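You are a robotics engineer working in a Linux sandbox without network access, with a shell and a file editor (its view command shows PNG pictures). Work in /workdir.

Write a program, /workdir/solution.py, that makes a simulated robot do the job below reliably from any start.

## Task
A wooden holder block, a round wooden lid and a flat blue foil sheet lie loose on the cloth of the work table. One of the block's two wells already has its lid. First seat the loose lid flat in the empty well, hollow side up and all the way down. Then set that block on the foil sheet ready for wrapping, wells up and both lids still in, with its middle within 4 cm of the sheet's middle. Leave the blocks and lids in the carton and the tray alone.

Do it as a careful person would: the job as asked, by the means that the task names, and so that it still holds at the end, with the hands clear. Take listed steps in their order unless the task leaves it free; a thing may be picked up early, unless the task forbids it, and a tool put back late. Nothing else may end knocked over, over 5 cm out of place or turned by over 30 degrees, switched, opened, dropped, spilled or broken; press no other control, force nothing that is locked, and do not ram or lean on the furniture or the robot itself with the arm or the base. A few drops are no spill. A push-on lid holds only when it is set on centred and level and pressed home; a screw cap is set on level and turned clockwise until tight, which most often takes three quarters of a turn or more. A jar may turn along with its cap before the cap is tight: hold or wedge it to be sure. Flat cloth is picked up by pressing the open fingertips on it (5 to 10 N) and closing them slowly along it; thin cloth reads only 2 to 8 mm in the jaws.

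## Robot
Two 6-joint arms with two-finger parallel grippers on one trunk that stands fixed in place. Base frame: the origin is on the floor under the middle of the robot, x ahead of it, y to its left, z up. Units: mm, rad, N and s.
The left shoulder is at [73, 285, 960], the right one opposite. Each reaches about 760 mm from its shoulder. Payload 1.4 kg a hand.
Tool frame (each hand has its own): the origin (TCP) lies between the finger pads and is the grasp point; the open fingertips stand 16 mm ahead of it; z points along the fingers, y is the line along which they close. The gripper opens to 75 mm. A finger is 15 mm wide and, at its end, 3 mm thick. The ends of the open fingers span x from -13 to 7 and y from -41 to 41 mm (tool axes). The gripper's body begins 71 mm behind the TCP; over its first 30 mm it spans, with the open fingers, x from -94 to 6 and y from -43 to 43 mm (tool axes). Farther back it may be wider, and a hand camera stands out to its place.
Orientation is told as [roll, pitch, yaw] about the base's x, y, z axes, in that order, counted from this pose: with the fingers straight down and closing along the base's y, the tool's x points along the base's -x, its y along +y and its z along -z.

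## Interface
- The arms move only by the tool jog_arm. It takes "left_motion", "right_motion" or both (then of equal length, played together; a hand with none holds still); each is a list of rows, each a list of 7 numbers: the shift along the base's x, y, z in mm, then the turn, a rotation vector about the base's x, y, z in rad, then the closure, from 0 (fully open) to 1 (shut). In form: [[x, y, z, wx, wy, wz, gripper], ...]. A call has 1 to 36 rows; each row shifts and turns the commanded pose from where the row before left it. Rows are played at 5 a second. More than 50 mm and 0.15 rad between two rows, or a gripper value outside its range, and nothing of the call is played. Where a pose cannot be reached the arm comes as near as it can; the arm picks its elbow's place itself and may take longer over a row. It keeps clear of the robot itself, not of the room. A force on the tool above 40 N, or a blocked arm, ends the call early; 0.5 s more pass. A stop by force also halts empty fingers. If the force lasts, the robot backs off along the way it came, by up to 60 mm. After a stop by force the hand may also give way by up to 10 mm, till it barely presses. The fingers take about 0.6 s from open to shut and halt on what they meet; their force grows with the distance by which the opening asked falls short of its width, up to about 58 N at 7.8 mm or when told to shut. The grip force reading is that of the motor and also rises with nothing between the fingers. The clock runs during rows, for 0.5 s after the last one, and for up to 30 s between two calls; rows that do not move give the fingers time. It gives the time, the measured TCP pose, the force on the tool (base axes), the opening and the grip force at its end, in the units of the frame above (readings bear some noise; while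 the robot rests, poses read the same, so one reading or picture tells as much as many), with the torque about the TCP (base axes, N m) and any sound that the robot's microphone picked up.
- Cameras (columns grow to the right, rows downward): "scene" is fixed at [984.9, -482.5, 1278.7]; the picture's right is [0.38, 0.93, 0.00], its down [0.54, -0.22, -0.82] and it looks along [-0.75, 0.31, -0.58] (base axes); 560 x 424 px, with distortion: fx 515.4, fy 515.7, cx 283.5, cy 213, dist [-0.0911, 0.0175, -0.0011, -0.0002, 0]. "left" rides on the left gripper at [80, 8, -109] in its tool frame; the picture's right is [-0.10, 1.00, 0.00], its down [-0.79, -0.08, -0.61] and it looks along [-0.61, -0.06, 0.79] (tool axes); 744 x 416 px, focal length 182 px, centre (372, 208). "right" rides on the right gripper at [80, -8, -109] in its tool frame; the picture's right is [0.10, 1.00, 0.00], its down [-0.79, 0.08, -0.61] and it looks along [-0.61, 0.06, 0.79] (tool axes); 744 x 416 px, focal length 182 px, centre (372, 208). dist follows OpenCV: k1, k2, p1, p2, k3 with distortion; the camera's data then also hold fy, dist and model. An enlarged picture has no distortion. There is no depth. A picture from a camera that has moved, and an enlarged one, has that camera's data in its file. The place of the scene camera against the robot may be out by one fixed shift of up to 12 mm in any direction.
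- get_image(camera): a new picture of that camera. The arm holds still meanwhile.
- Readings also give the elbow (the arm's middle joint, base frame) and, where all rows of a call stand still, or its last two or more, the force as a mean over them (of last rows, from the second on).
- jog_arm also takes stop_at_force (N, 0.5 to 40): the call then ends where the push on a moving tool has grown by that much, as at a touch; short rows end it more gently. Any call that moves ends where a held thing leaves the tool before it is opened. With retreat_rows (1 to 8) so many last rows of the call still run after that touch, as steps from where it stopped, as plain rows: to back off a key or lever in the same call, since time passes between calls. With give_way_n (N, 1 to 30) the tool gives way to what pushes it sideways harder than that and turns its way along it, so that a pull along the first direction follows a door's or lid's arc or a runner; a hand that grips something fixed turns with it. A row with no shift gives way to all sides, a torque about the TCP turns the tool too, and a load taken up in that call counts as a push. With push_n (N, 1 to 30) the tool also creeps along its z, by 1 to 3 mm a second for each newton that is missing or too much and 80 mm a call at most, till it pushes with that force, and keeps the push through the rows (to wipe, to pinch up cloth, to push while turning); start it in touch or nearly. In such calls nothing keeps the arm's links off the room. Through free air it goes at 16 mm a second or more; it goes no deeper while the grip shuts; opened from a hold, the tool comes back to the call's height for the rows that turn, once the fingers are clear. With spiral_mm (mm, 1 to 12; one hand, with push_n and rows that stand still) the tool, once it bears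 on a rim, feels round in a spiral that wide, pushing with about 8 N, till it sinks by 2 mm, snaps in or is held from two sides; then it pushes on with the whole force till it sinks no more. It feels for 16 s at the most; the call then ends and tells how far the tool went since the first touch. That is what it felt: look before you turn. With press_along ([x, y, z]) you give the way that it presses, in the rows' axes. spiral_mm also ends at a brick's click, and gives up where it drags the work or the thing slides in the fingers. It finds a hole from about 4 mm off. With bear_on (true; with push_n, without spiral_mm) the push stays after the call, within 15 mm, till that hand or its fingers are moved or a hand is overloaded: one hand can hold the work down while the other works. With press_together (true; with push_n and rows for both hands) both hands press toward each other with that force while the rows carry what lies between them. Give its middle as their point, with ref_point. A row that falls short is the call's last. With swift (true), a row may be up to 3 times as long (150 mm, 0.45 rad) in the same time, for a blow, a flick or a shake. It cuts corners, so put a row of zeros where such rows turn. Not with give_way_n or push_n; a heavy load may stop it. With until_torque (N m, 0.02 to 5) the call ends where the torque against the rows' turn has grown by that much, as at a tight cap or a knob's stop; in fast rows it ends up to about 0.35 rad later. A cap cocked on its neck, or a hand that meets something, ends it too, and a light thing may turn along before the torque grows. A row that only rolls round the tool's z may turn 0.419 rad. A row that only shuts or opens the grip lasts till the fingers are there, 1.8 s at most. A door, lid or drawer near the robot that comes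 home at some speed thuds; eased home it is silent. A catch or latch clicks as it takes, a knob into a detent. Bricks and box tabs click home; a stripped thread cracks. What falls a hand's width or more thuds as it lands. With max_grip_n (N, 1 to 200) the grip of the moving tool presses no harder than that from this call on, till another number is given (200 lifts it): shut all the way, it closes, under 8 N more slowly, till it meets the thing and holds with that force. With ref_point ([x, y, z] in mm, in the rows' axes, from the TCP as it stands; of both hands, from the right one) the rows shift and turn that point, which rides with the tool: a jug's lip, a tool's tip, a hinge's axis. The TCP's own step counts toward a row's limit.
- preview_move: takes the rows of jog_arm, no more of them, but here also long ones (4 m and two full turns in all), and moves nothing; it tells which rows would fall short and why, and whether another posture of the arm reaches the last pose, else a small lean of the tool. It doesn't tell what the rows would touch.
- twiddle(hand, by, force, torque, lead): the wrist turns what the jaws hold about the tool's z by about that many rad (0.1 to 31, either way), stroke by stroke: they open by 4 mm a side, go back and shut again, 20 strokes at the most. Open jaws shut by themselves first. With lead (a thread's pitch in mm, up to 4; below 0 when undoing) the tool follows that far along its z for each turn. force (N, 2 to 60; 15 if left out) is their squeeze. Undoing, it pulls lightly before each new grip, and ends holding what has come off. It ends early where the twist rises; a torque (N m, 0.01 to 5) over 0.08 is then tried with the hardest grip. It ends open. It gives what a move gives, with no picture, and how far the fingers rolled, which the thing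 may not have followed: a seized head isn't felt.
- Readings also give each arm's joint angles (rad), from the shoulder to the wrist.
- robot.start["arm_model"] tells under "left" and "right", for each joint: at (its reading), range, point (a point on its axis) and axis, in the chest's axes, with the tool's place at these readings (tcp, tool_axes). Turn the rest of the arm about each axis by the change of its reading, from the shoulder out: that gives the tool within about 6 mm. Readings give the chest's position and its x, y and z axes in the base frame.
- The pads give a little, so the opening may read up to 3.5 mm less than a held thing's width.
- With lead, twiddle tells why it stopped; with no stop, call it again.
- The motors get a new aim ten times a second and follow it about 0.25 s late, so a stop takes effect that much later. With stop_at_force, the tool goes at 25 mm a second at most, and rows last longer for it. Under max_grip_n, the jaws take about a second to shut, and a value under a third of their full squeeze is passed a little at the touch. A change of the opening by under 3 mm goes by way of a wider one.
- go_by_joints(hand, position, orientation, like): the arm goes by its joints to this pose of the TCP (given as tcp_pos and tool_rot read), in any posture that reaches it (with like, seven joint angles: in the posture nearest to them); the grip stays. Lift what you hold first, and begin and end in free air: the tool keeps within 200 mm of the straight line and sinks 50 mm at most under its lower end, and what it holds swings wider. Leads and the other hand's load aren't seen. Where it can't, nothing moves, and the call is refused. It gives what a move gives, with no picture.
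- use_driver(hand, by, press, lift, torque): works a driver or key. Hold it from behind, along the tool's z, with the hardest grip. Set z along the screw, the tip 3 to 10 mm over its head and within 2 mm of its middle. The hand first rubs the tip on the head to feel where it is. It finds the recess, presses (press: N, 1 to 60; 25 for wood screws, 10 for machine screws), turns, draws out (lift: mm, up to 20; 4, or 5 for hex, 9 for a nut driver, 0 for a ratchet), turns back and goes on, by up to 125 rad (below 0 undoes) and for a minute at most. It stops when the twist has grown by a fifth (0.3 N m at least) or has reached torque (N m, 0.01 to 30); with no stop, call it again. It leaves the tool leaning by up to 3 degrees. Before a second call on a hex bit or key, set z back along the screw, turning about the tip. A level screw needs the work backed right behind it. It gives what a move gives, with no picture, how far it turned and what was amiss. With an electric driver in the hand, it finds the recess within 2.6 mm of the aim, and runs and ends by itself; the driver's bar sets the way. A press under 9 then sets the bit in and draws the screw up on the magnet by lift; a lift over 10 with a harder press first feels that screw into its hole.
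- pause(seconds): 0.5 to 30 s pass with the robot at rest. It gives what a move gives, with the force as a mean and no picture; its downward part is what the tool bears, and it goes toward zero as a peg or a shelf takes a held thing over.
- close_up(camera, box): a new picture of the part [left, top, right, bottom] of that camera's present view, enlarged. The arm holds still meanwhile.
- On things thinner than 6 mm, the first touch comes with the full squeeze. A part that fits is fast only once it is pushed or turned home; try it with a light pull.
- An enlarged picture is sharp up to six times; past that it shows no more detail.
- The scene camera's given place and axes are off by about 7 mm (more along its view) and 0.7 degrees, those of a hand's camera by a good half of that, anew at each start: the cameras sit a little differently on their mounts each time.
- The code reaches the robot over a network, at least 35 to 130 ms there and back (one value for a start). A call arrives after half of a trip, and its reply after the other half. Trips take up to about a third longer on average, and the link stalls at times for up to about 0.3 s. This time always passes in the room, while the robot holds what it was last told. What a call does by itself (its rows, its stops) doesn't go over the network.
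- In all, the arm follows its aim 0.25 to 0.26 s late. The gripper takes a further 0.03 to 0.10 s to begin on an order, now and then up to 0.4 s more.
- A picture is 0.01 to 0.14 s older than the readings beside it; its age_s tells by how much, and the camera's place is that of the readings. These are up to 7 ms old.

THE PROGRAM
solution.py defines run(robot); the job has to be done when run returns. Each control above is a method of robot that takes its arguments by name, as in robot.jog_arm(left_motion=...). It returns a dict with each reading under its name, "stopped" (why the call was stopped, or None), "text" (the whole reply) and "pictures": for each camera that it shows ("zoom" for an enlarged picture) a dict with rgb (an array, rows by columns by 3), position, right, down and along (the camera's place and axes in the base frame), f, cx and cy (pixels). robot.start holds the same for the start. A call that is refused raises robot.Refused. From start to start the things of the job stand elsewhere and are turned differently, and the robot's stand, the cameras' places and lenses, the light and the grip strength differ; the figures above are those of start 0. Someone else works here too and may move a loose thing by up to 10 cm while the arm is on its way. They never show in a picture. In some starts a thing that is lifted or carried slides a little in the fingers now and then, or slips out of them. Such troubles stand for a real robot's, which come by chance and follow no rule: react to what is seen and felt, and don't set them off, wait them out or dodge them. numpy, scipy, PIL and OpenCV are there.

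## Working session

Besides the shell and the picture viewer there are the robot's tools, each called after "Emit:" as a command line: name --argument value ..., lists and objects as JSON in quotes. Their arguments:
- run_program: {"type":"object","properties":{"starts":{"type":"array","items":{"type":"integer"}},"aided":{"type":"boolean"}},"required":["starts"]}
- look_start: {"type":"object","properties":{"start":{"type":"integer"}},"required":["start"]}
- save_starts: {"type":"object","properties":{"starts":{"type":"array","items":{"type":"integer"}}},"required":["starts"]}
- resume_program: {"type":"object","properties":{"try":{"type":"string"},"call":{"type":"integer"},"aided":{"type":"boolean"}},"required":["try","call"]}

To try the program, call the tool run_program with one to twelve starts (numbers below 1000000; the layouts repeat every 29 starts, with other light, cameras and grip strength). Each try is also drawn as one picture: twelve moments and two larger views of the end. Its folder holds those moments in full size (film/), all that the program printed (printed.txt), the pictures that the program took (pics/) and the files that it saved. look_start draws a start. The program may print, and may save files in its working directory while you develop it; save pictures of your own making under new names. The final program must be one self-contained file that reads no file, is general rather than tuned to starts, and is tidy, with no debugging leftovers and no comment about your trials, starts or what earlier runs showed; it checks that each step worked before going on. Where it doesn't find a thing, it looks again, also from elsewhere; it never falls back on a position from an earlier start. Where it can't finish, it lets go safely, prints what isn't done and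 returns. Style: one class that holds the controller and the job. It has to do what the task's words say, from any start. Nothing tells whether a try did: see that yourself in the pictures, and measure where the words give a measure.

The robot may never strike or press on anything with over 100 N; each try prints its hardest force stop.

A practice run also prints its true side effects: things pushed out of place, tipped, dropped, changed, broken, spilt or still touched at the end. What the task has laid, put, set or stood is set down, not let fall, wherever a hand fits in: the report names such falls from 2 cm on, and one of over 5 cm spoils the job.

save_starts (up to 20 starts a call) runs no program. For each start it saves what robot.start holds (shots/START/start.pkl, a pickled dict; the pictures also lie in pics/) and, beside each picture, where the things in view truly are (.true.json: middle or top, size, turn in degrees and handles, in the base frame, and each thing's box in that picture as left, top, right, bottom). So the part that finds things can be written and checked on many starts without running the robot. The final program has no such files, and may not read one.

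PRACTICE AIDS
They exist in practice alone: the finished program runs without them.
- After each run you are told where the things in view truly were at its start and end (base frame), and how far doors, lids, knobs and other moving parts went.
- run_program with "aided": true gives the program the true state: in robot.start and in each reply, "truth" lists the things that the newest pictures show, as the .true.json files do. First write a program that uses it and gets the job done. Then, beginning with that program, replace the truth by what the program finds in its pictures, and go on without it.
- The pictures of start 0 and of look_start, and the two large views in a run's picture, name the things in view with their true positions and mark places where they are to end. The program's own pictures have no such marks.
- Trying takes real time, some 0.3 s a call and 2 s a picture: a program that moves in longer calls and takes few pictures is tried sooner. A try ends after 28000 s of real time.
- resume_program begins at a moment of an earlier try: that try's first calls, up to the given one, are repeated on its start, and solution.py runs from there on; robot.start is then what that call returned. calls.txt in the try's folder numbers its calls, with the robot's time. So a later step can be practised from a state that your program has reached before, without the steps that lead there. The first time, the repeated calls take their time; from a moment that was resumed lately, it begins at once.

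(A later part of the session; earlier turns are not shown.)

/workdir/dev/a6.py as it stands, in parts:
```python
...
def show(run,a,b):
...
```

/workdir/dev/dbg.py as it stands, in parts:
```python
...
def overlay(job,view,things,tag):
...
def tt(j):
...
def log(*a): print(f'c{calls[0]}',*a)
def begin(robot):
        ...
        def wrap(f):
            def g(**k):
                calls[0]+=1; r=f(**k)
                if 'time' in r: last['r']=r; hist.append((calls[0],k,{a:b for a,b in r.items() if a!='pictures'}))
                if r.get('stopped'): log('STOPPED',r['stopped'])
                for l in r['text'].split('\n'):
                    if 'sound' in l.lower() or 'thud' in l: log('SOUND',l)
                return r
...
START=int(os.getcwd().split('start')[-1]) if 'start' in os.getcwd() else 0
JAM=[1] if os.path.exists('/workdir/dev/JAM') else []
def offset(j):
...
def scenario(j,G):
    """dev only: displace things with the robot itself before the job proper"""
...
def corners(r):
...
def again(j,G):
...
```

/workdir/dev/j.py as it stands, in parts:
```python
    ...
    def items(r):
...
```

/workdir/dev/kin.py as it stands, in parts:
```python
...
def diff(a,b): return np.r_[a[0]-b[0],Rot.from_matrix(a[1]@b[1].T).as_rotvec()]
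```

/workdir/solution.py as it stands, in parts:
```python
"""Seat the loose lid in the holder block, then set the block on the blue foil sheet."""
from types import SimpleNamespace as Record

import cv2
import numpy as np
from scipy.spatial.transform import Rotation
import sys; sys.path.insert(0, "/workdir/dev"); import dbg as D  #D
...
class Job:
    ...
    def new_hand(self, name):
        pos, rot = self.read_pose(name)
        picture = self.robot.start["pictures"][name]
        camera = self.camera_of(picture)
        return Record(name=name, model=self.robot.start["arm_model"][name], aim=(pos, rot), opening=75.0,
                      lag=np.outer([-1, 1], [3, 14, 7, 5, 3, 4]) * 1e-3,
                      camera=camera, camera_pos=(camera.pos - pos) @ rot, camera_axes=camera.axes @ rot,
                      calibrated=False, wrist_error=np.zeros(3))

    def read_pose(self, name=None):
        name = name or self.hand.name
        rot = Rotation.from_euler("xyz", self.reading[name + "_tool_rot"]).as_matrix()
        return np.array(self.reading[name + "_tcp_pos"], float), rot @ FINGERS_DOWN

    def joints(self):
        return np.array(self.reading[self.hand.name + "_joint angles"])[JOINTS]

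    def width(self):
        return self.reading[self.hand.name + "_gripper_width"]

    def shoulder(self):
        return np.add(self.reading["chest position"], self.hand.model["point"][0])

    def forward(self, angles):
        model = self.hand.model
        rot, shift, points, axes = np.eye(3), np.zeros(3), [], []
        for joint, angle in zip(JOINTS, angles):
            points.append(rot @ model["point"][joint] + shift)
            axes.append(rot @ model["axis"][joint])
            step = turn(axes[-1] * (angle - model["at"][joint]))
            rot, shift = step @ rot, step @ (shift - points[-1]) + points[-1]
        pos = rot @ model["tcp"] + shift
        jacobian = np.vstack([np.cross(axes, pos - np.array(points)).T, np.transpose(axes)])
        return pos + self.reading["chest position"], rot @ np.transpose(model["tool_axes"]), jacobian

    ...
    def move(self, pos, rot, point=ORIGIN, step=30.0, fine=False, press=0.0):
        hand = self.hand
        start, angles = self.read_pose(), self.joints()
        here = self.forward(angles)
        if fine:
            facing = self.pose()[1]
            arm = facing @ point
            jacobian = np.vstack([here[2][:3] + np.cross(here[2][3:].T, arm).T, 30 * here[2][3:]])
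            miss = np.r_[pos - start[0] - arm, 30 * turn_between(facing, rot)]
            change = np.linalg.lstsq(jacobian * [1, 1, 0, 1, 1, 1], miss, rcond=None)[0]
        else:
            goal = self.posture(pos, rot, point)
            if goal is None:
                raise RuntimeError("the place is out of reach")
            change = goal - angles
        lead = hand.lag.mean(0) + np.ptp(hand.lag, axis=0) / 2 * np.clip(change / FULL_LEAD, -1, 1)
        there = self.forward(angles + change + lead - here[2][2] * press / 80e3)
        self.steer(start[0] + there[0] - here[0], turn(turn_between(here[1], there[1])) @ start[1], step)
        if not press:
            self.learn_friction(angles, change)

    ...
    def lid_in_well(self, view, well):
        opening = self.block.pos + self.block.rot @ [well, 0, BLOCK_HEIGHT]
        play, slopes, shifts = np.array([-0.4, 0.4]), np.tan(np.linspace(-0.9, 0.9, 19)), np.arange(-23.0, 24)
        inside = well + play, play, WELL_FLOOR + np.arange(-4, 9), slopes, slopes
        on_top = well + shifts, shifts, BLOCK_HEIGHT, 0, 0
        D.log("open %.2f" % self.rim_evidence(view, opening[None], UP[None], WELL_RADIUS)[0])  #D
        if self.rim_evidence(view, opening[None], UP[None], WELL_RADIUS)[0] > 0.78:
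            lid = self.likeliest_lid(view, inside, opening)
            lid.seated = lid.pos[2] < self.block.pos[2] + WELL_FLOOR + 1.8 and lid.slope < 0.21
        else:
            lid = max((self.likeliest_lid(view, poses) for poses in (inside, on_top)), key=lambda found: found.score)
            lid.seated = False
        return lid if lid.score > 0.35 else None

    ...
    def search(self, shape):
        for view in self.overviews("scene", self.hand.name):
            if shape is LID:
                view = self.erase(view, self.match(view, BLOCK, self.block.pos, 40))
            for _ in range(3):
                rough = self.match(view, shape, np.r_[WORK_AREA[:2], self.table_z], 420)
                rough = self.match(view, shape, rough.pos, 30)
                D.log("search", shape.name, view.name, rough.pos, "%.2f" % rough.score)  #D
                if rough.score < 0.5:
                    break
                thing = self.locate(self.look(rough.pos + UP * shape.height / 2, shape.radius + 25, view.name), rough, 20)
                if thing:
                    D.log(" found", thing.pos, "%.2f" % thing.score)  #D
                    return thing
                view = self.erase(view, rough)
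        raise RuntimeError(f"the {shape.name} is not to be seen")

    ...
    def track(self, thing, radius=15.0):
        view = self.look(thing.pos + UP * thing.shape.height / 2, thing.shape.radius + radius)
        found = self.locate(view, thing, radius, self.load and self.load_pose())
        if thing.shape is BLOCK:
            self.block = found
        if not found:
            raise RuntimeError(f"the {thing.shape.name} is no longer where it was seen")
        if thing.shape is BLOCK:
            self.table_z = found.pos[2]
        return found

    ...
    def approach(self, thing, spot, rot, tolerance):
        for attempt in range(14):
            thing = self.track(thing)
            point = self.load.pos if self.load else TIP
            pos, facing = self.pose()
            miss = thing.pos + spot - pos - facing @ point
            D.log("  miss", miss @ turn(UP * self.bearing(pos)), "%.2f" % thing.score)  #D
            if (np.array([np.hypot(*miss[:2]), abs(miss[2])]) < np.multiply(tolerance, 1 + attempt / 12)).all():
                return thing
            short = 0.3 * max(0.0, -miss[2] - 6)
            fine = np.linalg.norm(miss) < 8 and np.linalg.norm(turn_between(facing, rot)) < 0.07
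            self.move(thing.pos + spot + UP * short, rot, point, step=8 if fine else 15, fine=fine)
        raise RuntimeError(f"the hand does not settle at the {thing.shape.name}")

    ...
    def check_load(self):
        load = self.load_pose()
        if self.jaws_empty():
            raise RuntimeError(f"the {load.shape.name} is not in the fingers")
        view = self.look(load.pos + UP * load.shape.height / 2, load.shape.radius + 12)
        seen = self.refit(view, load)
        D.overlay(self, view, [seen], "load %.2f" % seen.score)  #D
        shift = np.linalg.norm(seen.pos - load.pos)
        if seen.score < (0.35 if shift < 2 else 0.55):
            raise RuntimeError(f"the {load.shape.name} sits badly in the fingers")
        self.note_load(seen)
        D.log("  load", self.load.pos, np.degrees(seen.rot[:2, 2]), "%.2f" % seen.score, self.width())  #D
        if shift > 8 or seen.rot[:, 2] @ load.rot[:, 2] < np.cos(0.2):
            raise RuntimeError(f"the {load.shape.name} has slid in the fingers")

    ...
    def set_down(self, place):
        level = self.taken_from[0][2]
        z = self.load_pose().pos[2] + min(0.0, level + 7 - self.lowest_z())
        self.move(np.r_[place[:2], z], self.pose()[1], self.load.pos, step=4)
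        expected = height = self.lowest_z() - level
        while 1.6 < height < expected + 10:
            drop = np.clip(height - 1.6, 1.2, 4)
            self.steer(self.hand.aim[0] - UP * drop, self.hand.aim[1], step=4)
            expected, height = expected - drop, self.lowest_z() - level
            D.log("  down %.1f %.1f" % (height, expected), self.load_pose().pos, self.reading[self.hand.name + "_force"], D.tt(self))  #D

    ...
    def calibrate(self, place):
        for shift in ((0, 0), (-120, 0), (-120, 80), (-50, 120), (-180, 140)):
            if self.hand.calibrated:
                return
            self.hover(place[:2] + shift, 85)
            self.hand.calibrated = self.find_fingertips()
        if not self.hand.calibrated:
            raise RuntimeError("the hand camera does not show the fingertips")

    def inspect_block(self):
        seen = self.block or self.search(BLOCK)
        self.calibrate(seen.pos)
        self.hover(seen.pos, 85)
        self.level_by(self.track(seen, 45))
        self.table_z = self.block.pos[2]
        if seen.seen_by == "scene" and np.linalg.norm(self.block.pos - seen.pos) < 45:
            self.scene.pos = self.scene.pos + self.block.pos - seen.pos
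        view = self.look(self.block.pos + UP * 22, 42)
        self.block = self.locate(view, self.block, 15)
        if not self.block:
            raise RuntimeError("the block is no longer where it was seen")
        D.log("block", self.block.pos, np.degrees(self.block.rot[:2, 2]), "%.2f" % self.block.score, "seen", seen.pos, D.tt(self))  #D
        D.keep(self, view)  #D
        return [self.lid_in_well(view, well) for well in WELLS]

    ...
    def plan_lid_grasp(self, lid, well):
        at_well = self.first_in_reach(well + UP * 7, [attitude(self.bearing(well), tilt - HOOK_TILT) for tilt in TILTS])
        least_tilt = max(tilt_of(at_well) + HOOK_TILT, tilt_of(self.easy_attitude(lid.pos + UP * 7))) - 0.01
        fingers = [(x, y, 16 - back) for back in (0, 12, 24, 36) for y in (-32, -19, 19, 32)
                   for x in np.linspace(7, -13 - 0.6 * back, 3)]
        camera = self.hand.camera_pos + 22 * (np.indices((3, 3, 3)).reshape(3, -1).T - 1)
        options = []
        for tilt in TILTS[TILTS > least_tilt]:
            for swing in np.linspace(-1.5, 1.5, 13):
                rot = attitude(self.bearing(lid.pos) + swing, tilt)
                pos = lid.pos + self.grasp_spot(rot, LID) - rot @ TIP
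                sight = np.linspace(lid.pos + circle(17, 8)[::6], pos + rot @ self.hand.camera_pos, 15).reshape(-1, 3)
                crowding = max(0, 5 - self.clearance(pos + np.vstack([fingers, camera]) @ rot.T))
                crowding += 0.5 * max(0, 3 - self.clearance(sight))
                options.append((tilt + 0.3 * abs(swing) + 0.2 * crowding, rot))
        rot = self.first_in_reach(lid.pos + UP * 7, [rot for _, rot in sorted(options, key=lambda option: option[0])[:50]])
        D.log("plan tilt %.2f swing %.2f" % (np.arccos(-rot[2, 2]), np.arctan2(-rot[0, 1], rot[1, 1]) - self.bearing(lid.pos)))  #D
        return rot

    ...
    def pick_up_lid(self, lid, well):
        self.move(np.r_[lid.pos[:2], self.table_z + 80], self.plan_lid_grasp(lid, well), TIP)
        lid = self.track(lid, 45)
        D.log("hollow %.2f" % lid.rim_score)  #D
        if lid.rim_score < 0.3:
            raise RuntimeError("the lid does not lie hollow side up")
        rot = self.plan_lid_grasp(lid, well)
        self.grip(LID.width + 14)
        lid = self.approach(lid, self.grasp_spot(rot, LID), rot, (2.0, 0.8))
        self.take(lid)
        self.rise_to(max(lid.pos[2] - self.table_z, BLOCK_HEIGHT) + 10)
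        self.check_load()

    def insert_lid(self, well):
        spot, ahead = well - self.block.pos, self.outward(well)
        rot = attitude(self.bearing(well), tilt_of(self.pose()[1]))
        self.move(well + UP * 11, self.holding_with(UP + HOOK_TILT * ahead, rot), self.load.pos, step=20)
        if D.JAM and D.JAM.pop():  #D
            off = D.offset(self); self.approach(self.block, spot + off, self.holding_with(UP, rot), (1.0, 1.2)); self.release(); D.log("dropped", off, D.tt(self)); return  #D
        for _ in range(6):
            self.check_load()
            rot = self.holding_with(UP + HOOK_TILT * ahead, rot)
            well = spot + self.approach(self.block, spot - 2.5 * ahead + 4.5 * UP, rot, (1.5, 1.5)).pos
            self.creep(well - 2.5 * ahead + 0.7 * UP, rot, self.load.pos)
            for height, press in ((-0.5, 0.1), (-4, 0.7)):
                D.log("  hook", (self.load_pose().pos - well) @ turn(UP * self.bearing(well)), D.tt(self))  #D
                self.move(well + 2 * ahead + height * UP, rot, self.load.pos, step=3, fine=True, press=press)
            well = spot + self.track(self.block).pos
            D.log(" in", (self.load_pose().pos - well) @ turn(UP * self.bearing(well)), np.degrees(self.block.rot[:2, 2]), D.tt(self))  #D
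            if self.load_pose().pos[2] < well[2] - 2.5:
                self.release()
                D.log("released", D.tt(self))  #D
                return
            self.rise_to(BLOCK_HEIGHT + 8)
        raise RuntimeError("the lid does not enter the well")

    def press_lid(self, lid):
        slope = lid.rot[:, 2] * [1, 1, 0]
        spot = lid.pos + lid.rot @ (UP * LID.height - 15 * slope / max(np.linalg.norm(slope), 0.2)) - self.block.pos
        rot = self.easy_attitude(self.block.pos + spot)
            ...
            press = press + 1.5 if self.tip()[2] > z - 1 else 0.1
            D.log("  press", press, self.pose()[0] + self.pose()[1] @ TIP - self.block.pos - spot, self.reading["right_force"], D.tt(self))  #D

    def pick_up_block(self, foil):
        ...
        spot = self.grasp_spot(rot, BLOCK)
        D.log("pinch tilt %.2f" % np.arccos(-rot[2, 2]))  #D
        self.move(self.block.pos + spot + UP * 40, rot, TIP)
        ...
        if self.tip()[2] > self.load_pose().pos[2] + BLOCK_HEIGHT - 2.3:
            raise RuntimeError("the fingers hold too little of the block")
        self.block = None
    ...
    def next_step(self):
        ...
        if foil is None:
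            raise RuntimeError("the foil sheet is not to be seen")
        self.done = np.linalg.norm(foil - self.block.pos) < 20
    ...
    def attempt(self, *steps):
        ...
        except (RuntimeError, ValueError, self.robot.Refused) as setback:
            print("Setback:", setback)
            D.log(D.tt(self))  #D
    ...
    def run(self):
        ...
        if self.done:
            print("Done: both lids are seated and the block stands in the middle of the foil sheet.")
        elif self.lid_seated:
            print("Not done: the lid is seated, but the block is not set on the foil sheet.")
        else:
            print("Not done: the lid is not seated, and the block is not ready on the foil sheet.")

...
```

```bash
cd /workdir && rm -f dev/JAM && cp dev/job.py dev/job_v3.py && cat > dev/job.py <<'E'
"""Seat the loose lid in the holder block, then set the block on the blue foil sheet.

The right hand does the work, guided by its own camera. The job runs in rounds: each round looks at the block and
takes the step that is still missing, so every step is checked before the next one and is repeated if it failed.
Units are mm, rad and N. A pose is a position `pos` and a rotation matrix `rot`, in the base frame unless noted.
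"""
from types import SimpleNamespace as Record

import cv2
import numpy as np
from scipy.spatial.transform import Rotation
import sys; sys.path.insert(0, "/workdir/dev"); import dbg as D  #D

ORIGIN = np.zeros(3)
UP = np.array([0.0, 0.0, 1.0])

# The robot
FINGERS_DOWN = np.diag([-1.0, 1.0, -1.0])           # tool axes at zero roll, pitch and yaw
JOINTS = [0, 1, 3, 4, 5, 6]                         # those of the seven joint readings that move
FULL_LEAD = np.array([2, 1.5, 3, 6, 6, 6]) * 1e-3   # joint travel from which its friction is made up for in full
JOINT_STIFFNESS = 80e3                              # N mm / rad
TIP = np.array([7.0, 0.0, 14.0])                    # point between the fingertips, in the tool frame
TIP_THICKNESS = 3.1
FULLY_OPEN = 75.0

# The workplace
TABLE_Z = 720.0                                     # nominal; measured anew at the block
WORK_AREA = np.array([480.0, -200.0])               # middle of the part of the table that the right hand covers
FAR_X = 760.0                                       # the table is out of reach beyond this
VANTAGE_POINTS = ((470, -100), (470, -400), (330, -200))

# The things
BLOCK_HEIGHT = 32.6
WELLS = (21.5, -21.5)                               # the wells' places along the block
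WELL_FLOOR = 15.0
WELL_RADIUS = 19.8
HOLLOW_RADIUS = 12.65
FOIL_SIZE = np.array([165.0, 183.0])

# The way of working
GRIP_FORCE = 30
TILTS = np.arange(0.2, 0.81, 0.05)                  # outward leans of the fingers, in order of preference
HOOK_TILT = 0.15                                    # lean of the lid while its far edge enters the well
CARRY_HEIGHT = 20.0                                 # low, so that a block that slips stays upright
FOIL_TOLERANCE = 20.0                               # accepted distance between the middles of block and foil
CELL = 2.0                                          # grid of the top views
ROUNDS = 16
PATIENCE = 4                                        # how often one and the same setback is put up with


def turn(vector):
    """Rotation matrix of a rotation vector."""
    return Rotation.from_rotvec(vector).as_matrix()


def turn_between(old, new):
    """Rotation vector that takes one orientation to another."""
    return Rotation.from_matrix(new @ old.T).as_rotvec()


def attitude(yaw, tilt):
    """Tool orientation with the fingers pointing down, leaning by `tilt` toward the direction `yaw`."""
    return turn(UP * yaw) @ turn([0, -tilt, 0]) @ FINGERS_DOWN


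def tilt_of(rot):
    """Angle between the fingers and the plumb line."""
    return np.arctan2(np.hypot(*rot[:2, 2]), -rot[2, 2])


def circle(radius, z, x=0.0):
    """Points on a level circle."""
    a = np.linspace(0, 2 * np.pi, 48, endpoint=False)
    return np.c_[x + radius * np.cos(a), radius * np.sin(a), np.full(len(a), z)]


def oblong(half_length, half_width, z, corner=3.0):
    """Points on a level rectangle with rounded corners."""
    a = (np.arange(4)[:, None] + np.linspace(0.01, 0.99, 4)).ravel() * np.pi / 2
    way = np.c_[np.cos(a), np.sin(a)]
    return np.c_[np.sign(way) * [half_length - corner, half_width - corner] + corner * way, np.full(len(a), z)]


# Shapes, with the origin in the middle of the underside.
#   body:  points that span the convex hull
#   rims:  edges on the upper side, each with 1 if it is lighter inside than outside, else -1
#   yaws:  the turns that a search has to try
#   grasp: how far beyond the middle and how high the fingertips go
#   gaps:  the stages by which the fingers open to let go
BLOCK = Record(
    name="block", height=BLOCK_HEIGHT, radius=52.0,
    body=np.vstack([oblong(46, 22.5, 31.8), oblong(46, 22.5, 0.7)]),
    rims=[(circle(WELL_RADIUS, BLOCK_HEIGHT, x), -1) for x in WELLS] + [(oblong(45.7, 22.2, BLOCK_HEIGHT), 1)],
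    yaws=np.arange(24) * np.pi / 24, grasp=(6, 28.3), gaps=(9,))
LID = Record(
    name="lid", height=11.0, radius=19.0,
    body=np.vstack([circle(r, z) for r, z in ((18.45, 10.65), (19, 9.3), (19, 3), (18.1, 1), (17, 0))]),
    rims=[(circle(HOLLOW_RADIUS, 11.05), -1), (circle(18.45, 10.65), 1)],
    yaws=[0.0], grasp=(5, 7), gaps=(4, 11))


class Job:
    """The arm controller, the vision and the steps of the job. A step that fails raises RuntimeError."""

    def __init__(self, robot):
        self.robot = robot
        self.reading = robot.start
        self.scene = self.camera_of(robot.start["pictures"]["scene"])
        self.white = {name: self.cloth_colour(picture["rgb"])[0] for name, picture in robot.start["pictures"].items()}
        self.hands = {name: self.new_hand(name) for name in ("left", "right")}
        self.hand = self.hands["right"]
        self.table_z = TABLE_Z
        self.block = None           # the block as last seen
        self.load = None            # the thing in the fingers, with its pose in the tool frame
        self.taken_from = None      # the load's position and the tool's orientation at the pick-up
        self.open_well = ORIGIN     # offset of the well in work from the block's middle
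        self.lid_seated = False
        self.done = False
        self.setbacks = []

    # ------------------------------------------------------------------ arm model

    def new_hand(self, name):
        """A hand's state: its commanded pose, each joint's lag in both directions and its camera's mount."""
        pos, rot = self.read_pose(name)
        camera = self.camera_of(self.robot.start["pictures"][name])
        return Record(name=name, model=self.robot.start["arm_model"][name], aim=(pos, rot), opening=FULLY_OPEN,
                      lag=np.outer([-1, 1], [3, 14, 7, 5, 3, 4]) * 1e-3, wrist_error=np.zeros(3),
                      camera=camera, camera_pos=(camera.pos - pos) @ rot, camera_axes=camera.axes @ rot,
                      calibrated=False)

    def read_pose(self, name=None):
        """The tool's pose as the motors tell it."""
        name = name or self.hand.name
        rot = Rotation.from_euler("xyz", self.reading[name + "_tool_rot"]).as_matrix()
        return np.array(self.reading[name + "_tcp_pos"], float), rot @ FINGERS_DOWN

    def joints(self):
        return np.array(self.reading[self.hand.name + "_joint angles"])[JOINTS]

    def width(self):
        return self.reading[self.hand.name + "_gripper_width"]

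    def shoulder(self):
        return np.add(self.reading["chest position"], self.hand.model["point"][0])

    def forward(self, angles):
        """The tool's position, orientation and Jacobian at these joint angles."""
        model = self.hand.model
        rot, shift, points, axes = np.eye(3), np.zeros(3), [], []
        for joint, angle in zip(JOINTS, angles):
            points.append(rot @ model["point"][joint] + shift)
            axes.append(rot @ model["axis"][joint])
            step = turn(axes[-1] * (angle - model["at"][joint]))
            rot, shift = step @ rot, step @ (shift - points[-1]) + points[-1]
        pos = rot @ model["tcp"] + shift
        jacobian = np.vstack([np.cross(axes, pos - np.array(points)).T, np.transpose(axes)])
        return pos + self.reading["chest position"], rot @ np.transpose(model["tool_axes"]), jacobian

    def inverse(self, pos, rot, angles):
        """Joint angles near the given ones that give this pose, or None."""
        low, high = np.array(self.hand.model["range"])[JOINTS].T
        weight = np.repeat([1.0, 200.0], 3)
        for _ in range(30):
            at, facing, jacobian = self.forward(angles)
            miss = weight * np.r_[pos - at, turn_between(facing, rot)]
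            if np.linalg.norm(miss) < 0.1:
                return angles
            jacobian = jacobian * weight[:, None]
            step = np.linalg.solve(jacobian.T @ jacobian + 25 * np.eye(6), jacobian.T @ miss)
            angles = np.clip(angles + step / max(1, np.abs(step).max() / 0.4), low, high)
        return None

    def lean(self, angles):
        """The turn from the orientation that the motors tell to the true one."""
        return turn(self.forward(angles)[2][3:, 3:] @ self.hand.wrist_error)

    def posture(self, pos, rot, point):
        """Joint angles that bring `point` (tool frame) to `pos` with the true orientation `rot`, or None."""
        angles = self.joints()
        for _ in range(2):
            angles = self.inverse(pos - rot @ point, self.lean(angles).T @ rot, angles)
            if angles is None:
                break
        return angles

    def pose(self):
        """The tool's pose, corrected for the wrist's error."""
        pos, rot = self.read_pose()
        return pos, self.lean(self.joints()) @ rot

    def tip(self):
        pos, rot = self.pose()
        return pos + rot @ TIP

    # ------------------------------------------------------------------ motion

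    def steer(self, pos, rot, step):
        """Take the commanded pose to this one along a straight line, `step` mm a row, easing off at the end."""
        hand = self.hand
        way = np.r_[pos - hand.aim[0], turn_between(hand.aim[1], rot)]
        count = min(34, int(max(np.linalg.norm(way[:3]), 250 * np.linalg.norm(way[3:])) / step) + 1)
        shares = np.r_[np.ones(count), [0.4, 0.1] if count > 1 else [0.2]]
        rows = [(way * share).tolist() + [1 - hand.opening / FULLY_OPEN] for share in shares / shares.sum()]
        self.reading = self.robot.jog_arm(**{hand.name + "_motion": rows})
        if self.reading["stopped"]:
            hand.aim = self.read_pose()
            raise RuntimeError(self.reading["stopped"])
        hand.aim = pos, rot

    def move(self, pos, rot, point=ORIGIN, step=30.0, fine=False, press=0.0):
        """Bring `point` (tool frame) to `pos`, aiming each joint ahead by its lag.

        A `fine` move is a small correction that holds the elbow still and cares little for the orientation.
        `press` adds a downward push.
        """
        hand = self.hand
        start, angles = self.read_pose(), self.joints()
        here, facing_here, jacobian = self.forward(angles)
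        if fine:
            facing = self.pose()[1]
            arm = facing @ point
            effect = np.vstack([jacobian[:3] + np.cross(jacobian[3:].T, arm).T, 30 * jacobian[3:]])
            miss = np.r_[pos - start[0] - arm, 30 * turn_between(facing, rot)]
            change = np.linalg.lstsq(effect * [1, 1, 0, 1, 1, 1], miss, rcond=None)[0]
        else:
            goal = self.posture(pos, rot, point)
            if goal is None:
                raise RuntimeError("the place is out of reach")
            change = goal - angles
        lead = hand.lag.mean(0) + np.ptp(hand.lag, axis=0) / 2 * np.clip(change / FULL_LEAD, -1, 1)
        there, facing_there, _ = self.forward(angles + change + lead - jacobian[2] * press / JOINT_STIFFNESS)
        self.steer(start[0] + there - here, facing_there @ facing_here.T @ start[1], step)
        if not press:
            self.learn_lag(angles, change)

    def learn_lag(self, before, change):
        """Update how far each joint stays behind its command, from a free move that asked for `change`."""
        hand = self.hand
        pos, rot = self.read_pose()
        angles = self.joints()
        here, facing, _ = self.forward(angles)
        aimed = self.inverse(here + hand.aim[0] - pos, hand.aim[1] @ rot.T @ facing, angles)
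        if aimed is None:
            return
        lag, moved = aimed - angles, angles - before
        for edge, way in zip(hand.lag, (-1, 1)):
            edge += 0.4 * (lag - edge) * ((way * moved > 0.002) | (way * (lag - edge) > 0))
            edge += way * 0.001 * ((way * change > 0.002) & (way * moved < 0.001))
        hand.lag[:] = hand.lag.mean(0) + np.outer([-0.5, 0.5], np.clip(hand.lag[1] - hand.lag[0], 0.003, 0.06))

    def grip(self, opening, **limits):
        self.hand.opening = opening
        row = [0.0] * 6 + [1 - opening / FULLY_OPEN]
        self.reading = self.robot.jog_arm(**{self.hand.name + "_motion": [row]}, **limits)

    # ------------------------------------------------------------------ cameras

    @staticmethod
    def camera_of(picture):
        u, _, v = np.linalg.svd(np.array([picture["right"], picture["down"], picture["along"]], float))
        return Record(pos=np.array(picture["position"], float), axes=u @ v,
                      focal=np.array([picture["f"], picture.get("fy", picture["f"])], float),
                      centre=np.array([picture["cx"], picture["cy"]], float),
                      size=np.array(picture["rgb"].shape[1::-1]))

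    @staticmethod
    def project(view, points):
        local = (points - view.pos) @ view.axes.T
        return view.centre + view.focal * local[..., :2] / np.maximum(local[..., 2:], 1.0)

    @staticmethod
    def rays(view, pixels):
        flat = (np.asarray(pixels, float) - view.centre) / view.focal
        return np.concatenate([flat, np.ones_like(flat[..., :1])], -1) @ view.axes

    def on_level(self, view, pixels, z):
        """The points at height `z` that these pixels show."""
        rays = self.rays(view, pixels)
        return view.pos + rays * (z - view.pos[2]) / np.minimum(rays[..., 2:], -1e-3)

    @staticmethod
    def scale(view, point):
        """Pixels per mm at this point."""
        return view.focal[0] / max((point - view.pos) @ view.axes[2], 20.0)

    @staticmethod
    def sample(image, pixels):
        pixels = np.float32(pixels)
        values = cv2.remap(np.float32(image), pixels[..., 0], pixels[..., 1], cv2.INTER_LINEAR,
                           borderMode=cv2.BORDER_REPLICATE)
        return values.reshape(pixels.shape[:-1])

    def hand_camera(self):
        hand = self.hand
        pos, rot = self.pose()
        return Record(**{**vars(hand.camera), "pos": pos + rot @ hand.camera_pos, "axes": hand.camera_axes @ rot.T})

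    def look(self, point=None, radius=60.0, name=None):
        """A new view from the hand's camera or the named one, enlarged around `point` if that is given."""
        name = name or self.hand.name
        camera = self.scene if name == "scene" else self.hand_camera()
        if point is None:
            picture = self.robot.get_image(camera=name)["pictures"][name]
        else:
            half = camera.size * np.clip(radius * self.scale(camera, point) / camera.size[1], 1 / 12, 0.45)
            middle = np.clip(self.project(camera, point), half, camera.size - half)
            box = np.r_[middle - half, middle + half].tolist()
            picture = self.robot.close_up(camera=name, box=box)["pictures"]["zoom"]
        view = self.develop(picture, name)
        view.pos, view.axes = camera.pos, camera.axes
        return view

    @staticmethod
    def cloth_colour(rgb):
        """The colour of the light, colourless parts of a picture, and their share of it."""
        colours = np.float32(rgb[::4, ::4]).reshape(-1, 3)
        grey = colours[np.ptp(colours, axis=1) < 0.2 * colours.max(1)]
        if not len(grey):
            return np.full(3, 160.0), 0.0
        grey = grey[grey[:, 1] > 0.6 * np.percentile(grey[:, 1], 90)]
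        return np.median(grey, 0), len(grey) / len(colours)

    def develop(self, picture, name):
        """Undistort a picture, balance its colours on the table cloth and sort its pixels by colour."""
        view, rgb = self.camera_of(picture), picture["rgb"]
        if "dist" in picture:
            matrix = np.array([[view.focal[0], 0, view.centre[0]], [0, view.focal[1], view.centre[1]], [0, 0, 1]])
            rgb = cv2.undistort(rgb, matrix, np.array(picture["dist"], float))
        view.raw = rgb  #D
        rgb = cv2.GaussianBlur(np.float32(rgb), (0, 0), 0.8)
        white, share = self.cloth_colour(rgb)
        if share < 0.2 or not 0.55 < white[1] / self.white[name][1] < 1.35:
            white = self.white[name]
        red, green, blue = cv2.split(rgb / np.float32(white))
        view.name, view.light, view.tint = name, (red + green + blue) / 3, red - blue
        warmth = view.tint / (red + blue + 0.1)
        view.brown = (warmth > 0.085) & (green > blue)
        view.wood = view.brown & (warmth < 0.38) & (view.light > 0.2)
        view.blue = (warmth < -0.15) & (green > red)
        view.dark = (view.light < 0.48) & (np.abs(warmth) < 0.08)
        return view

    def top_view(self, view, masks, centre, radius):
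        """A level grid of points around `centre`, and what the view's masks show at them."""
        offsets = CELL * np.arange(-(radius // CELL), radius // CELL + 1)
        points = centre + np.stack(np.broadcast_arrays(offsets, offsets[:, None], 0.0), -1)
        pixels = self.project(view, points)
        seen = ((pixels > 0) & (pixels < view.size - 1)).all(-1)
        return points, [self.sample(mask, pixels) * seen for mask in masks]

    # ------------------------------------------------------------------ measuring in a view

    def outline(self, view, thing):
        """A thing's outline in pixels, and the points of its shape that form it."""
        pixels = np.float32(self.project(view, thing.shape.body @ thing.rot.T + thing.pos))
        order = cv2.convexHull(pixels, returnPoints=False)[:, 0]
        return pixels[order], thing.shape.body[order]

    @staticmethod
    def depth_in(outline, pixels):
        return np.array([cv2.pointPolygonTest(outline, (float(u), float(v)), True) for u, v in pixels])

    def erase(self, view, thing):
        """The view without this wooden thing."""
        covered = np.zeros(view.wood.shape, np.uint8)
        outline = np.int32(np.round(self.outline(view, thing)[0]))
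        cv2.fillConvexPoly(covered, outline, 1)
        cv2.polylines(covered, [outline], True, 1, 1 + int(3 * self.scale(view, thing.pos)))
        return Record(**{**vars(view), "wood": view.wood & (covered == 0), "brown": view.brown & (covered == 0)})

    def match(self, view, shape, near, radius):
        """Rough pose of a loose thing: wood inside its outline, and neither wood nor cardboard around it."""
        centre = near + UP * shape.height / 2
        points, (wood, brown) = self.top_view(view, (view.wood, view.brown), centre, radius + 1.5 * shape.radius)
        allowed = (np.linalg.norm(points - centre, axis=-1) <= radius) & (points[..., 0] < FAR_X)
        best = None
        for yaw in shape.yaws:
            thing = Record(shape=shape, pos=near, rot=turn(UP * yaw))
            outline = (self.on_level(view, self.outline(view, thing)[0], centre[2]) - centre)[:, :2] / CELL
            half = int(min(np.abs(outline).max(), 50)) + 5
            inside = np.zeros((2 * half + 1, 2 * half + 1), np.float32)
            cv2.fillConvexPoly(inside, np.int32(np.round(outline + half)), 1)
            around = cv2.dilate(inside, np.ones((7, 7))) - inside
            scores = cv2.filter2D(wood, -1, inside / inside.sum()) - cv2.filter2D(brown, -1, around / around.sum())
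            _, thing.score, _, (column, row) = cv2.minMaxLoc(np.where(allowed, scores, -1))
            thing.pos = points[row, column] + near - centre
            if best is None or thing.score > best.score:
                best = thing
        return best

    def model_edges(self, view, thing, hidden_by):
        """Visible edge points of a thing, their normals in the picture, their kinds (0: outline) and pixels."""
        outline, hull = self.outline(view, thing)
        points, normals, kinds = [], [], []
        for kind, (loop, sign) in enumerate([(hull, 1)] + thing.shape.rims):
            loop = np.vstack([loop, loop[:1]])
            pixels = self.project(view, loop @ thing.rot.T + thing.pos)
            sides = np.diff(pixels, axis=0)
            lengths = np.linalg.norm(sides, axis=1) + 1e-9
            along, count = np.r_[0, np.cumsum(lengths)], 45 if kind else 90
            at = (np.arange(count) + 0.5) * along[-1] / count
            i = np.searchsorted(along, at) - 1
            normal = np.c_[sides[i, 1], -sides[i, 0]] / lengths[i, None]
            points.append(loop[i] + (loop[i + 1] - loop[i]) * ((at - along[i]) / lengths[i])[:, None])
            normals.append(normal * sign * np.sign(np.sum(normal * (pixels[i] - pixels.mean(0)))))
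            kinds.append(np.full(count, kind))
        points, normals, kinds = np.vstack(points), np.vstack(normals), np.concatenate(kinds)
        pixels, scale = self.project(view, points @ thing.rot.T + thing.pos), self.scale(view, thing.pos)
        keep = (kinds == 0) | (self.depth_in(outline, pixels) > 1.2 * scale)
        keep &= ((pixels > 3) & (pixels < view.size - 4)).all(1)
        if hidden_by:
            keep &= self.depth_in(self.outline(view, hidden_by)[0], pixels) < -1.2 * scale
        return points[keep], normals[keep], kinds[keep], pixels[keep]

    def picture_edges(self, view, pixels, normals, kinds, span, rough):
        """The nearest strong edge within `span` pixels along each normal, its contrast and whether it is clear.

        The outline shows as a change of colour and a rim as one of brightness; a `rough` search skips the rims.
        """
        steps = np.arange(-span - 2.0, span + 3)
        lines = pixels[:, None] + steps[None, :, None] * normals[:, None]
        on_outline = kinds[:, None] == 0
        if rough:
            profile = on_outline * self.sample(view.wood, lines)
        else:
            profile = np.where(on_outline, self.sample(view.tint, lines), self.sample(view.light, lines))
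        fall = (profile[:, :-2] - profile[:, 2:]) / 2
        before, at, after = fall[:, :-2], fall[:, 1:-1], fall[:, 2:]
        fingers = self.sample(cv2.dilate(np.float32(view.dark), np.ones((5, 5))), lines)[:, 2:-2]
        usable = (at >= before) & (at > after) & (on_outline | (fingers < 0.5))
        merit = at * usable * np.exp(-0.5 * (steps[2:-2] / span) ** 2)
        pick = np.arange(len(pixels)), merit.argmax(1)
        before, at, after = before[pick], at[pick], after[pick]
        offset = steps[2:-2][pick[1]] + np.clip((before - after) / (2 * (before - 2 * at + after) - 1e-9), -0.5, 0.5)
        return pixels + offset[:, None] * normals, at, merit[pick] > 0.006

    def fit(self, view, guess, hidden_by=None, coarse=False):
        """Refine a thing's pose till its edges lie on the picture's; its score is the share of those that do."""
        thing = Record(shape=guess.shape, pos=guess.pos, rot=guess.rot, score=0.0, rim_score=0.0, seen_by=view.name)
        prior = np.repeat([1 / 50 ** 2, 1 / 0.1 ** 2], 3)
        for reach in (9, 5, 3, 2, 1.2, 0.8) if coarse else (4, 3, 2, 1.2, 0.8):
            points, normals, kinds, pixels = self.model_edges(view, thing, hidden_by)
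            if len(points) < 30:
                return thing
            scale = self.scale(view, thing.pos)
            span = max(3, int(reach * scale))
            edge, contrast, seen = self.picture_edges(view, pixels, normals, kinds, span, rough=reach > 4)
            for tolerance in reach * np.array([0.5, 0.5, 0.25, 0.25, 0.25]):
                arms = points @ thing.rot.T
                local = (arms + thing.pos - view.pos) @ view.axes.T
                miss = np.sum((edge - self.project(view, arms + thing.pos)) * normals, 1) / scale
                pull = normals * view.focal / local[:, 2:] / scale
                pull = np.c_[pull, -np.sum(pull * local[:, :2], 1) / local[:, 2]] @ view.axes
                jacobian = np.c_[pull, np.cross(arms, pull)]
                weight = seen * np.clip(contrast / 0.02, 0, 1) / (1 + (miss / tolerance) ** 2) ** 2 / 0.3 ** 2
                to_guess = np.r_[guess.pos - thing.pos, turn_between(thing.rot, guess.rot)]
                change = np.linalg.solve(jacobian.T @ (jacobian * weight[:, None]) + np.diag(prior),
                                         jacobian.T @ (weight * miss) + prior * to_guess)
                thing.pos, thing.rot = thing.pos + change[:3], turn(change[3:]) @ thing.rot
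        good = seen & (np.abs(miss) < max(0.4, 1 / scale))
        thing.score, thing.rim_score = good.mean(), good[kinds == 1].sum() / max(1, np.sum(kinds == 1))
        thing.points, thing.good, thing.kinds = points, good, kinds  #D
        return thing

    def refit(self, view, guess, hidden_by=None):
        """Fit close to the guess and, if that is poor, farther around it."""
        thing = self.fit(view, guess, hidden_by)
        if thing.score < 0.75:
            other = self.fit(view, self.fit(view, guess, hidden_by, coarse=True), hidden_by, coarse=True)
            if other.score > thing.score + 0.1:
                return other
        return thing

    def locate(self, view, guess, radius, hidden_by=None):
        """The thing's pose if the view shows it within `radius` of the guess, else None."""
        thing = self.refit(view, guess, hidden_by)
        if thing.score < 0.75:
            rough = self.match(view, guess.shape, np.r_[guess.pos[:2], self.table_z], radius)
            if rough.score > 0.4:
                thing = max(thing, self.fit(view, rough, hidden_by, coarse=True), key=lambda found: found.score)
        D.overlay(self, view, [thing], "%s %.2f" % (thing.shape.name, thing.score))  #D
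        return thing if thing.score > 0.55 else None

    def foil_in(self, view):
        """The middle of the foil sheet if the view shows its whole extent, else None."""
        points, (blue,) = self.top_view(view, (view.blue,), np.r_[WORK_AREA, self.table_z + 2], 520)
        blue = cv2.morphologyEx(np.uint8((blue > 0.5) & (points[..., 0] < FAR_X)), cv2.MORPH_OPEN, np.ones((2, 2)))
        if blue.sum() < 500:
            return None
        _, labels = cv2.connectedComponents(cv2.dilate(blue, np.ones((9, 9))))
        sheet = points[(labels == np.bincount(labels[blue > 0]).argmax()) & (blue > 0)]
        middle, size, _ = cv2.minAreaRect(np.float32(sheet[:, :2]))
        D.log("foil", view.name, np.array(middle), np.sort(size))  #D
        return np.r_[middle, self.table_z] if np.abs(np.sort(size) - FOIL_SIZE).max() < 18 else None

    def rim_evidence(self, view, centres, normals, radius, opening=None):
        """For each circle, the share of it that is lit wood outside and darker inside, seen through `opening`."""
        across = np.cross(normals, [1.0, 0.0, 0.0])
        across /= np.linalg.norm(across, axis=1, keepdims=True)
        spokes = circle(1, 0)[::2, :2] @ np.stack([across, np.cross(normals, across)], 1)
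        pixels = [self.project(view, centres[:, None] + spokes * (radius + side)) for side in (-0.7, 0.7)]
        inside, outside = (self.sample(view.light, ring) for ring in pixels)
        weight = np.clip(5 * (outside / np.percentile(view.light[view.wood], 80) - 0.55), 0, 1)
        if opening is not None:
            weight *= np.linalg.norm(self.on_level(view, pixels[1], opening[2]) - opening, axis=-1) < WELL_RADIUS - 0.7
        return np.mean(weight * np.tanh(15 * np.maximum(outside / (inside + 0.01) - 1.015, 0)), axis=1)

    def likeliest_lid(self, view, ranges, opening=None):
        """The lid whose hollow fits the view best, out of `ranges` of x, y, z (block frame) and two slopes."""
        poses = np.stack(np.meshgrid(*ranges), -1).reshape(-1, 5)
        normals = np.c_[poses[:, 3:], np.ones(len(poses))]
        normals /= np.linalg.norm(normals, axis=1, keepdims=True)
        slopes = np.linalg.norm(normals[:, :2], axis=1)
        cocked = np.c_[-normals[:, :2] * (LID.height / 2 + 4.5 * slopes[:, None]), LID.radius * slopes]
        places = self.block.pos + poses[:, :3] @ self.block.rot.T + cocked
        tops = places + normals * LID.height
        evidence = self.rim_evidence(view, tops, normals, HOLLOW_RADIUS, opening)
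        evidence -= 0.5 * self.rim_evidence(view, tops, normals, HOLLOW_RADIUS + 2.5, opening)
        best = evidence.argmax()
        D.log("lid?", poses[best] * [1, 1, 1, 57, 57], "h%.1f" % (places[best] - self.block.pos)[2], "%.2f" % evidence[best])  #D
        return Record(shape=LID, pos=places[best], rot=turn(np.cross(UP, normals[best])),
                      score=evidence[best], slope=slopes[best])

    def lid_in_well(self, view, well):
        """The lid that lies in or on this well, marked as seated or not, or None if the well is empty."""
        opening = self.block.pos + self.block.rot @ [well, 0, BLOCK_HEIGHT]
        play, slopes, shifts = np.array([-0.4, 0.4]), np.tan(np.linspace(-0.9, 0.9, 19)), np.arange(-23.0, 24)
        inside = well + play, play, WELL_FLOOR + np.arange(-4, 9), slopes, slopes
        on_top = well + shifts, shifts, BLOCK_HEIGHT, 0, 0
        D.log("open %.2f" % self.rim_evidence(view, opening[None], UP[None], WELL_RADIUS)[0])  #D
        if self.rim_evidence(view, opening[None], UP[None], WELL_RADIUS)[0] > 0.78:
            lid = self.likeliest_lid(view, inside, opening)
            lid.seated = lid.pos[2] < self.block.pos[2] + WELL_FLOOR + 1.8 and lid.slope < 0.21
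        else:
            lid = max((self.likeliest_lid(view, poses) for poses in (inside, on_top)), key=lambda found: found.score)
            lid.seated = False
        return lid if lid.score > 0.35 else None

    # ------------------------------------------------------------------ calibration

    def find_fingertips(self):
        """Where the hand's camera sees the point between the open fingertips (tool frame), or None."""
        pos, rot = self.pose()
        view = self.look(pos + rot @ TIP, 36)
        _, labels, stats, _ = cv2.connectedComponentsWithStats(np.uint8(view.light < 0.55))
        reaching_in = stats[:, cv2.CC_STAT_TOP] + stats[:, cv2.CC_STAT_HEIGHT] == view.size[1]
        rows, columns = np.nonzero(reaching_in[labels] & (labels > 0))
        rays = self.rays(view, np.c_[columns, rows]) @ rot
        camera = (view.pos - pos) @ rot
        angle, side = np.arctan2(-rays[:, 0], rays[:, 2]), rays[:, 1] / np.hypot(rays[:, 0], rays[:, 2])
        apart, distance = self.width() + TIP_THICKNESS, np.linalg.norm(TIP - camera)
        tips = []
        for y in (-apart / 2, apart / 2):
            finger = np.abs(camera[1] + side * distance - y) < 18
            if finger.sum() < 200:
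                return None
            end = finger & (angle < angle[finger].min() + 1.2 / distance)
            tips.append((angle[end].min(), side[end].mean(), np.ptp(side[end]) * distance))
        angle, side, thickness = np.transpose(tips)
        ray = np.array([-np.sin(angle.mean()), side.mean(), np.cos(angle.mean())])
        seen = camera + ray * apart / (side[1] - side[0])
        print("tips", seen.round(1), thickness.round(1), (np.ptp(angle) * distance).round(2)); D.overlay(self, view, [], "tips")  #D
        alike = np.ptp(angle) * distance <= 1.5 and np.abs(thickness - 3.3).max() <= 1.2
        return seen if alike and np.linalg.norm(seen - TIP) <= 22 else None

    def calibrate(self, place):
        """Tie the hand's camera to the fingertips, seen against a light background near this place."""
        for shift in ((0, 0), (-120, 0), (-120, 80), (-50, 120), (-180, 140)):
            self.hover(place[:2] + shift, 85)
            seen = self.find_fingertips()
            if seen is not None:
                self.hand.camera_pos += TIP - seen
                self.hand.calibrated = True
                return
        raise RuntimeError("the hand camera does not show the fingertips")

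    def level_by(self, thing):
        """Take the seeming lean of a thing that stands on the table as an error of the wrist's readings."""
        correction = np.cross(thing.rot[:, 2], UP)
        self.hand.wrist_error += np.linalg.solve(self.forward(self.joints())[2][3:, 3:], correction)
        pos = self.pose()[0]
        thing.pos, thing.rot = pos + turn(correction) @ (thing.pos - pos), turn(correction) @ thing.rot

    # ------------------------------------------------------------------ finding

    def overviews(self, *cameras):
        """Whole pictures from these cameras: first as the arm stands, then with the empty hand moved about."""
        for name in cameras:
            yield self.look(name=name)
        if not self.load:
            for place in VANTAGE_POINTS:
                self.hover(np.array(place), 220)
                for name in cameras:
                    yield self.look(name=name)

    def search(self, shape):
        """Find the loose thing of this shape anywhere in the work area and confirm it in an enlarged view."""
        for view in self.overviews("scene", self.hand.name):
            if shape is LID:
                view = self.erase(view, self.match(view, BLOCK, self.block.pos, 40))
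            for _ in range(3):
                rough = self.match(view, shape, np.r_[WORK_AREA, self.table_z], 420)
                rough = self.match(view, shape, rough.pos, 30)
                D.log("search", shape.name, view.name, rough.pos, "%.2f" % rough.score)  #D
                if rough.score < 0.5:
                    break
                enlarged = self.look(rough.pos + UP * shape.height / 2, shape.radius + 25, view.name)
                thing = self.locate(enlarged, rough, 20)
                if thing:
                    D.log(" found", thing.pos, "%.2f" % thing.score)  #D
                    return thing
                view = self.erase(view, rough)
        raise RuntimeError(f"the {shape.name} is not to be seen")

    def find_foil(self):
        for view in self.overviews(self.hand.name, "scene"):
            middle = self.foil_in(view)
            if middle is not None:
                return middle
        return None

    def track(self, thing, radius=15.0):
        """Measure a thing anew with the hand's camera."""
        view = self.look(thing.pos + UP * thing.shape.height / 2, thing.shape.radius + radius)
        found = self.locate(view, thing, radius, self.load and self.load_pose())
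        if thing.shape is BLOCK:
            self.block = found
        if not found:
            raise RuntimeError(f"the {thing.shape.name} is no longer where it was seen")
        if thing.shape is BLOCK:
            self.table_z = found.pos[2]
        return found

    # ------------------------------------------------------------------ reaching

    def bearing(self, pos):
        """Direction of a place from the shoulder, as an angle."""
        x, y, _ = pos - self.shoulder()
        return np.arctan2(y, x)

    def outward(self, pos):
        """Direction of a place from the shoulder, as a level vector."""
        return turn(UP * self.bearing(pos))[:, 0]

    def leans(self, pos, rot):
        """This orientation, leaning more and more outward."""
        return [turn(lean * np.cross(self.outward(pos), UP)) @ rot for lean in np.arange(0, 0.5, 0.04)]

    def first_in_reach(self, pos, rots, point=TIP, spares=(45, 25, 5)):
        """The first of these orientations in which the arm gets to `pos`, if possible with reach to spare."""
        for spare in spares:
            for rot in rots:
                if all(self.posture(pos + out * self.outward(pos), rot, point) is not None for out in (spare, 0)):
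                    return rot
        raise RuntimeError("the place is out of reach")

    def easy_attitude(self, pos):
        return self.first_in_reach(pos, [attitude(self.bearing(pos), tilt) for tilt in TILTS])

    def hover(self, place, height):
        pos = np.r_[place[:2], self.table_z + height]
        self.move(pos, self.easy_attitude(pos), TIP)

    def rise_to(self, height):
        """Go straight up till the fingertips, or what they hold, are this high over the table."""
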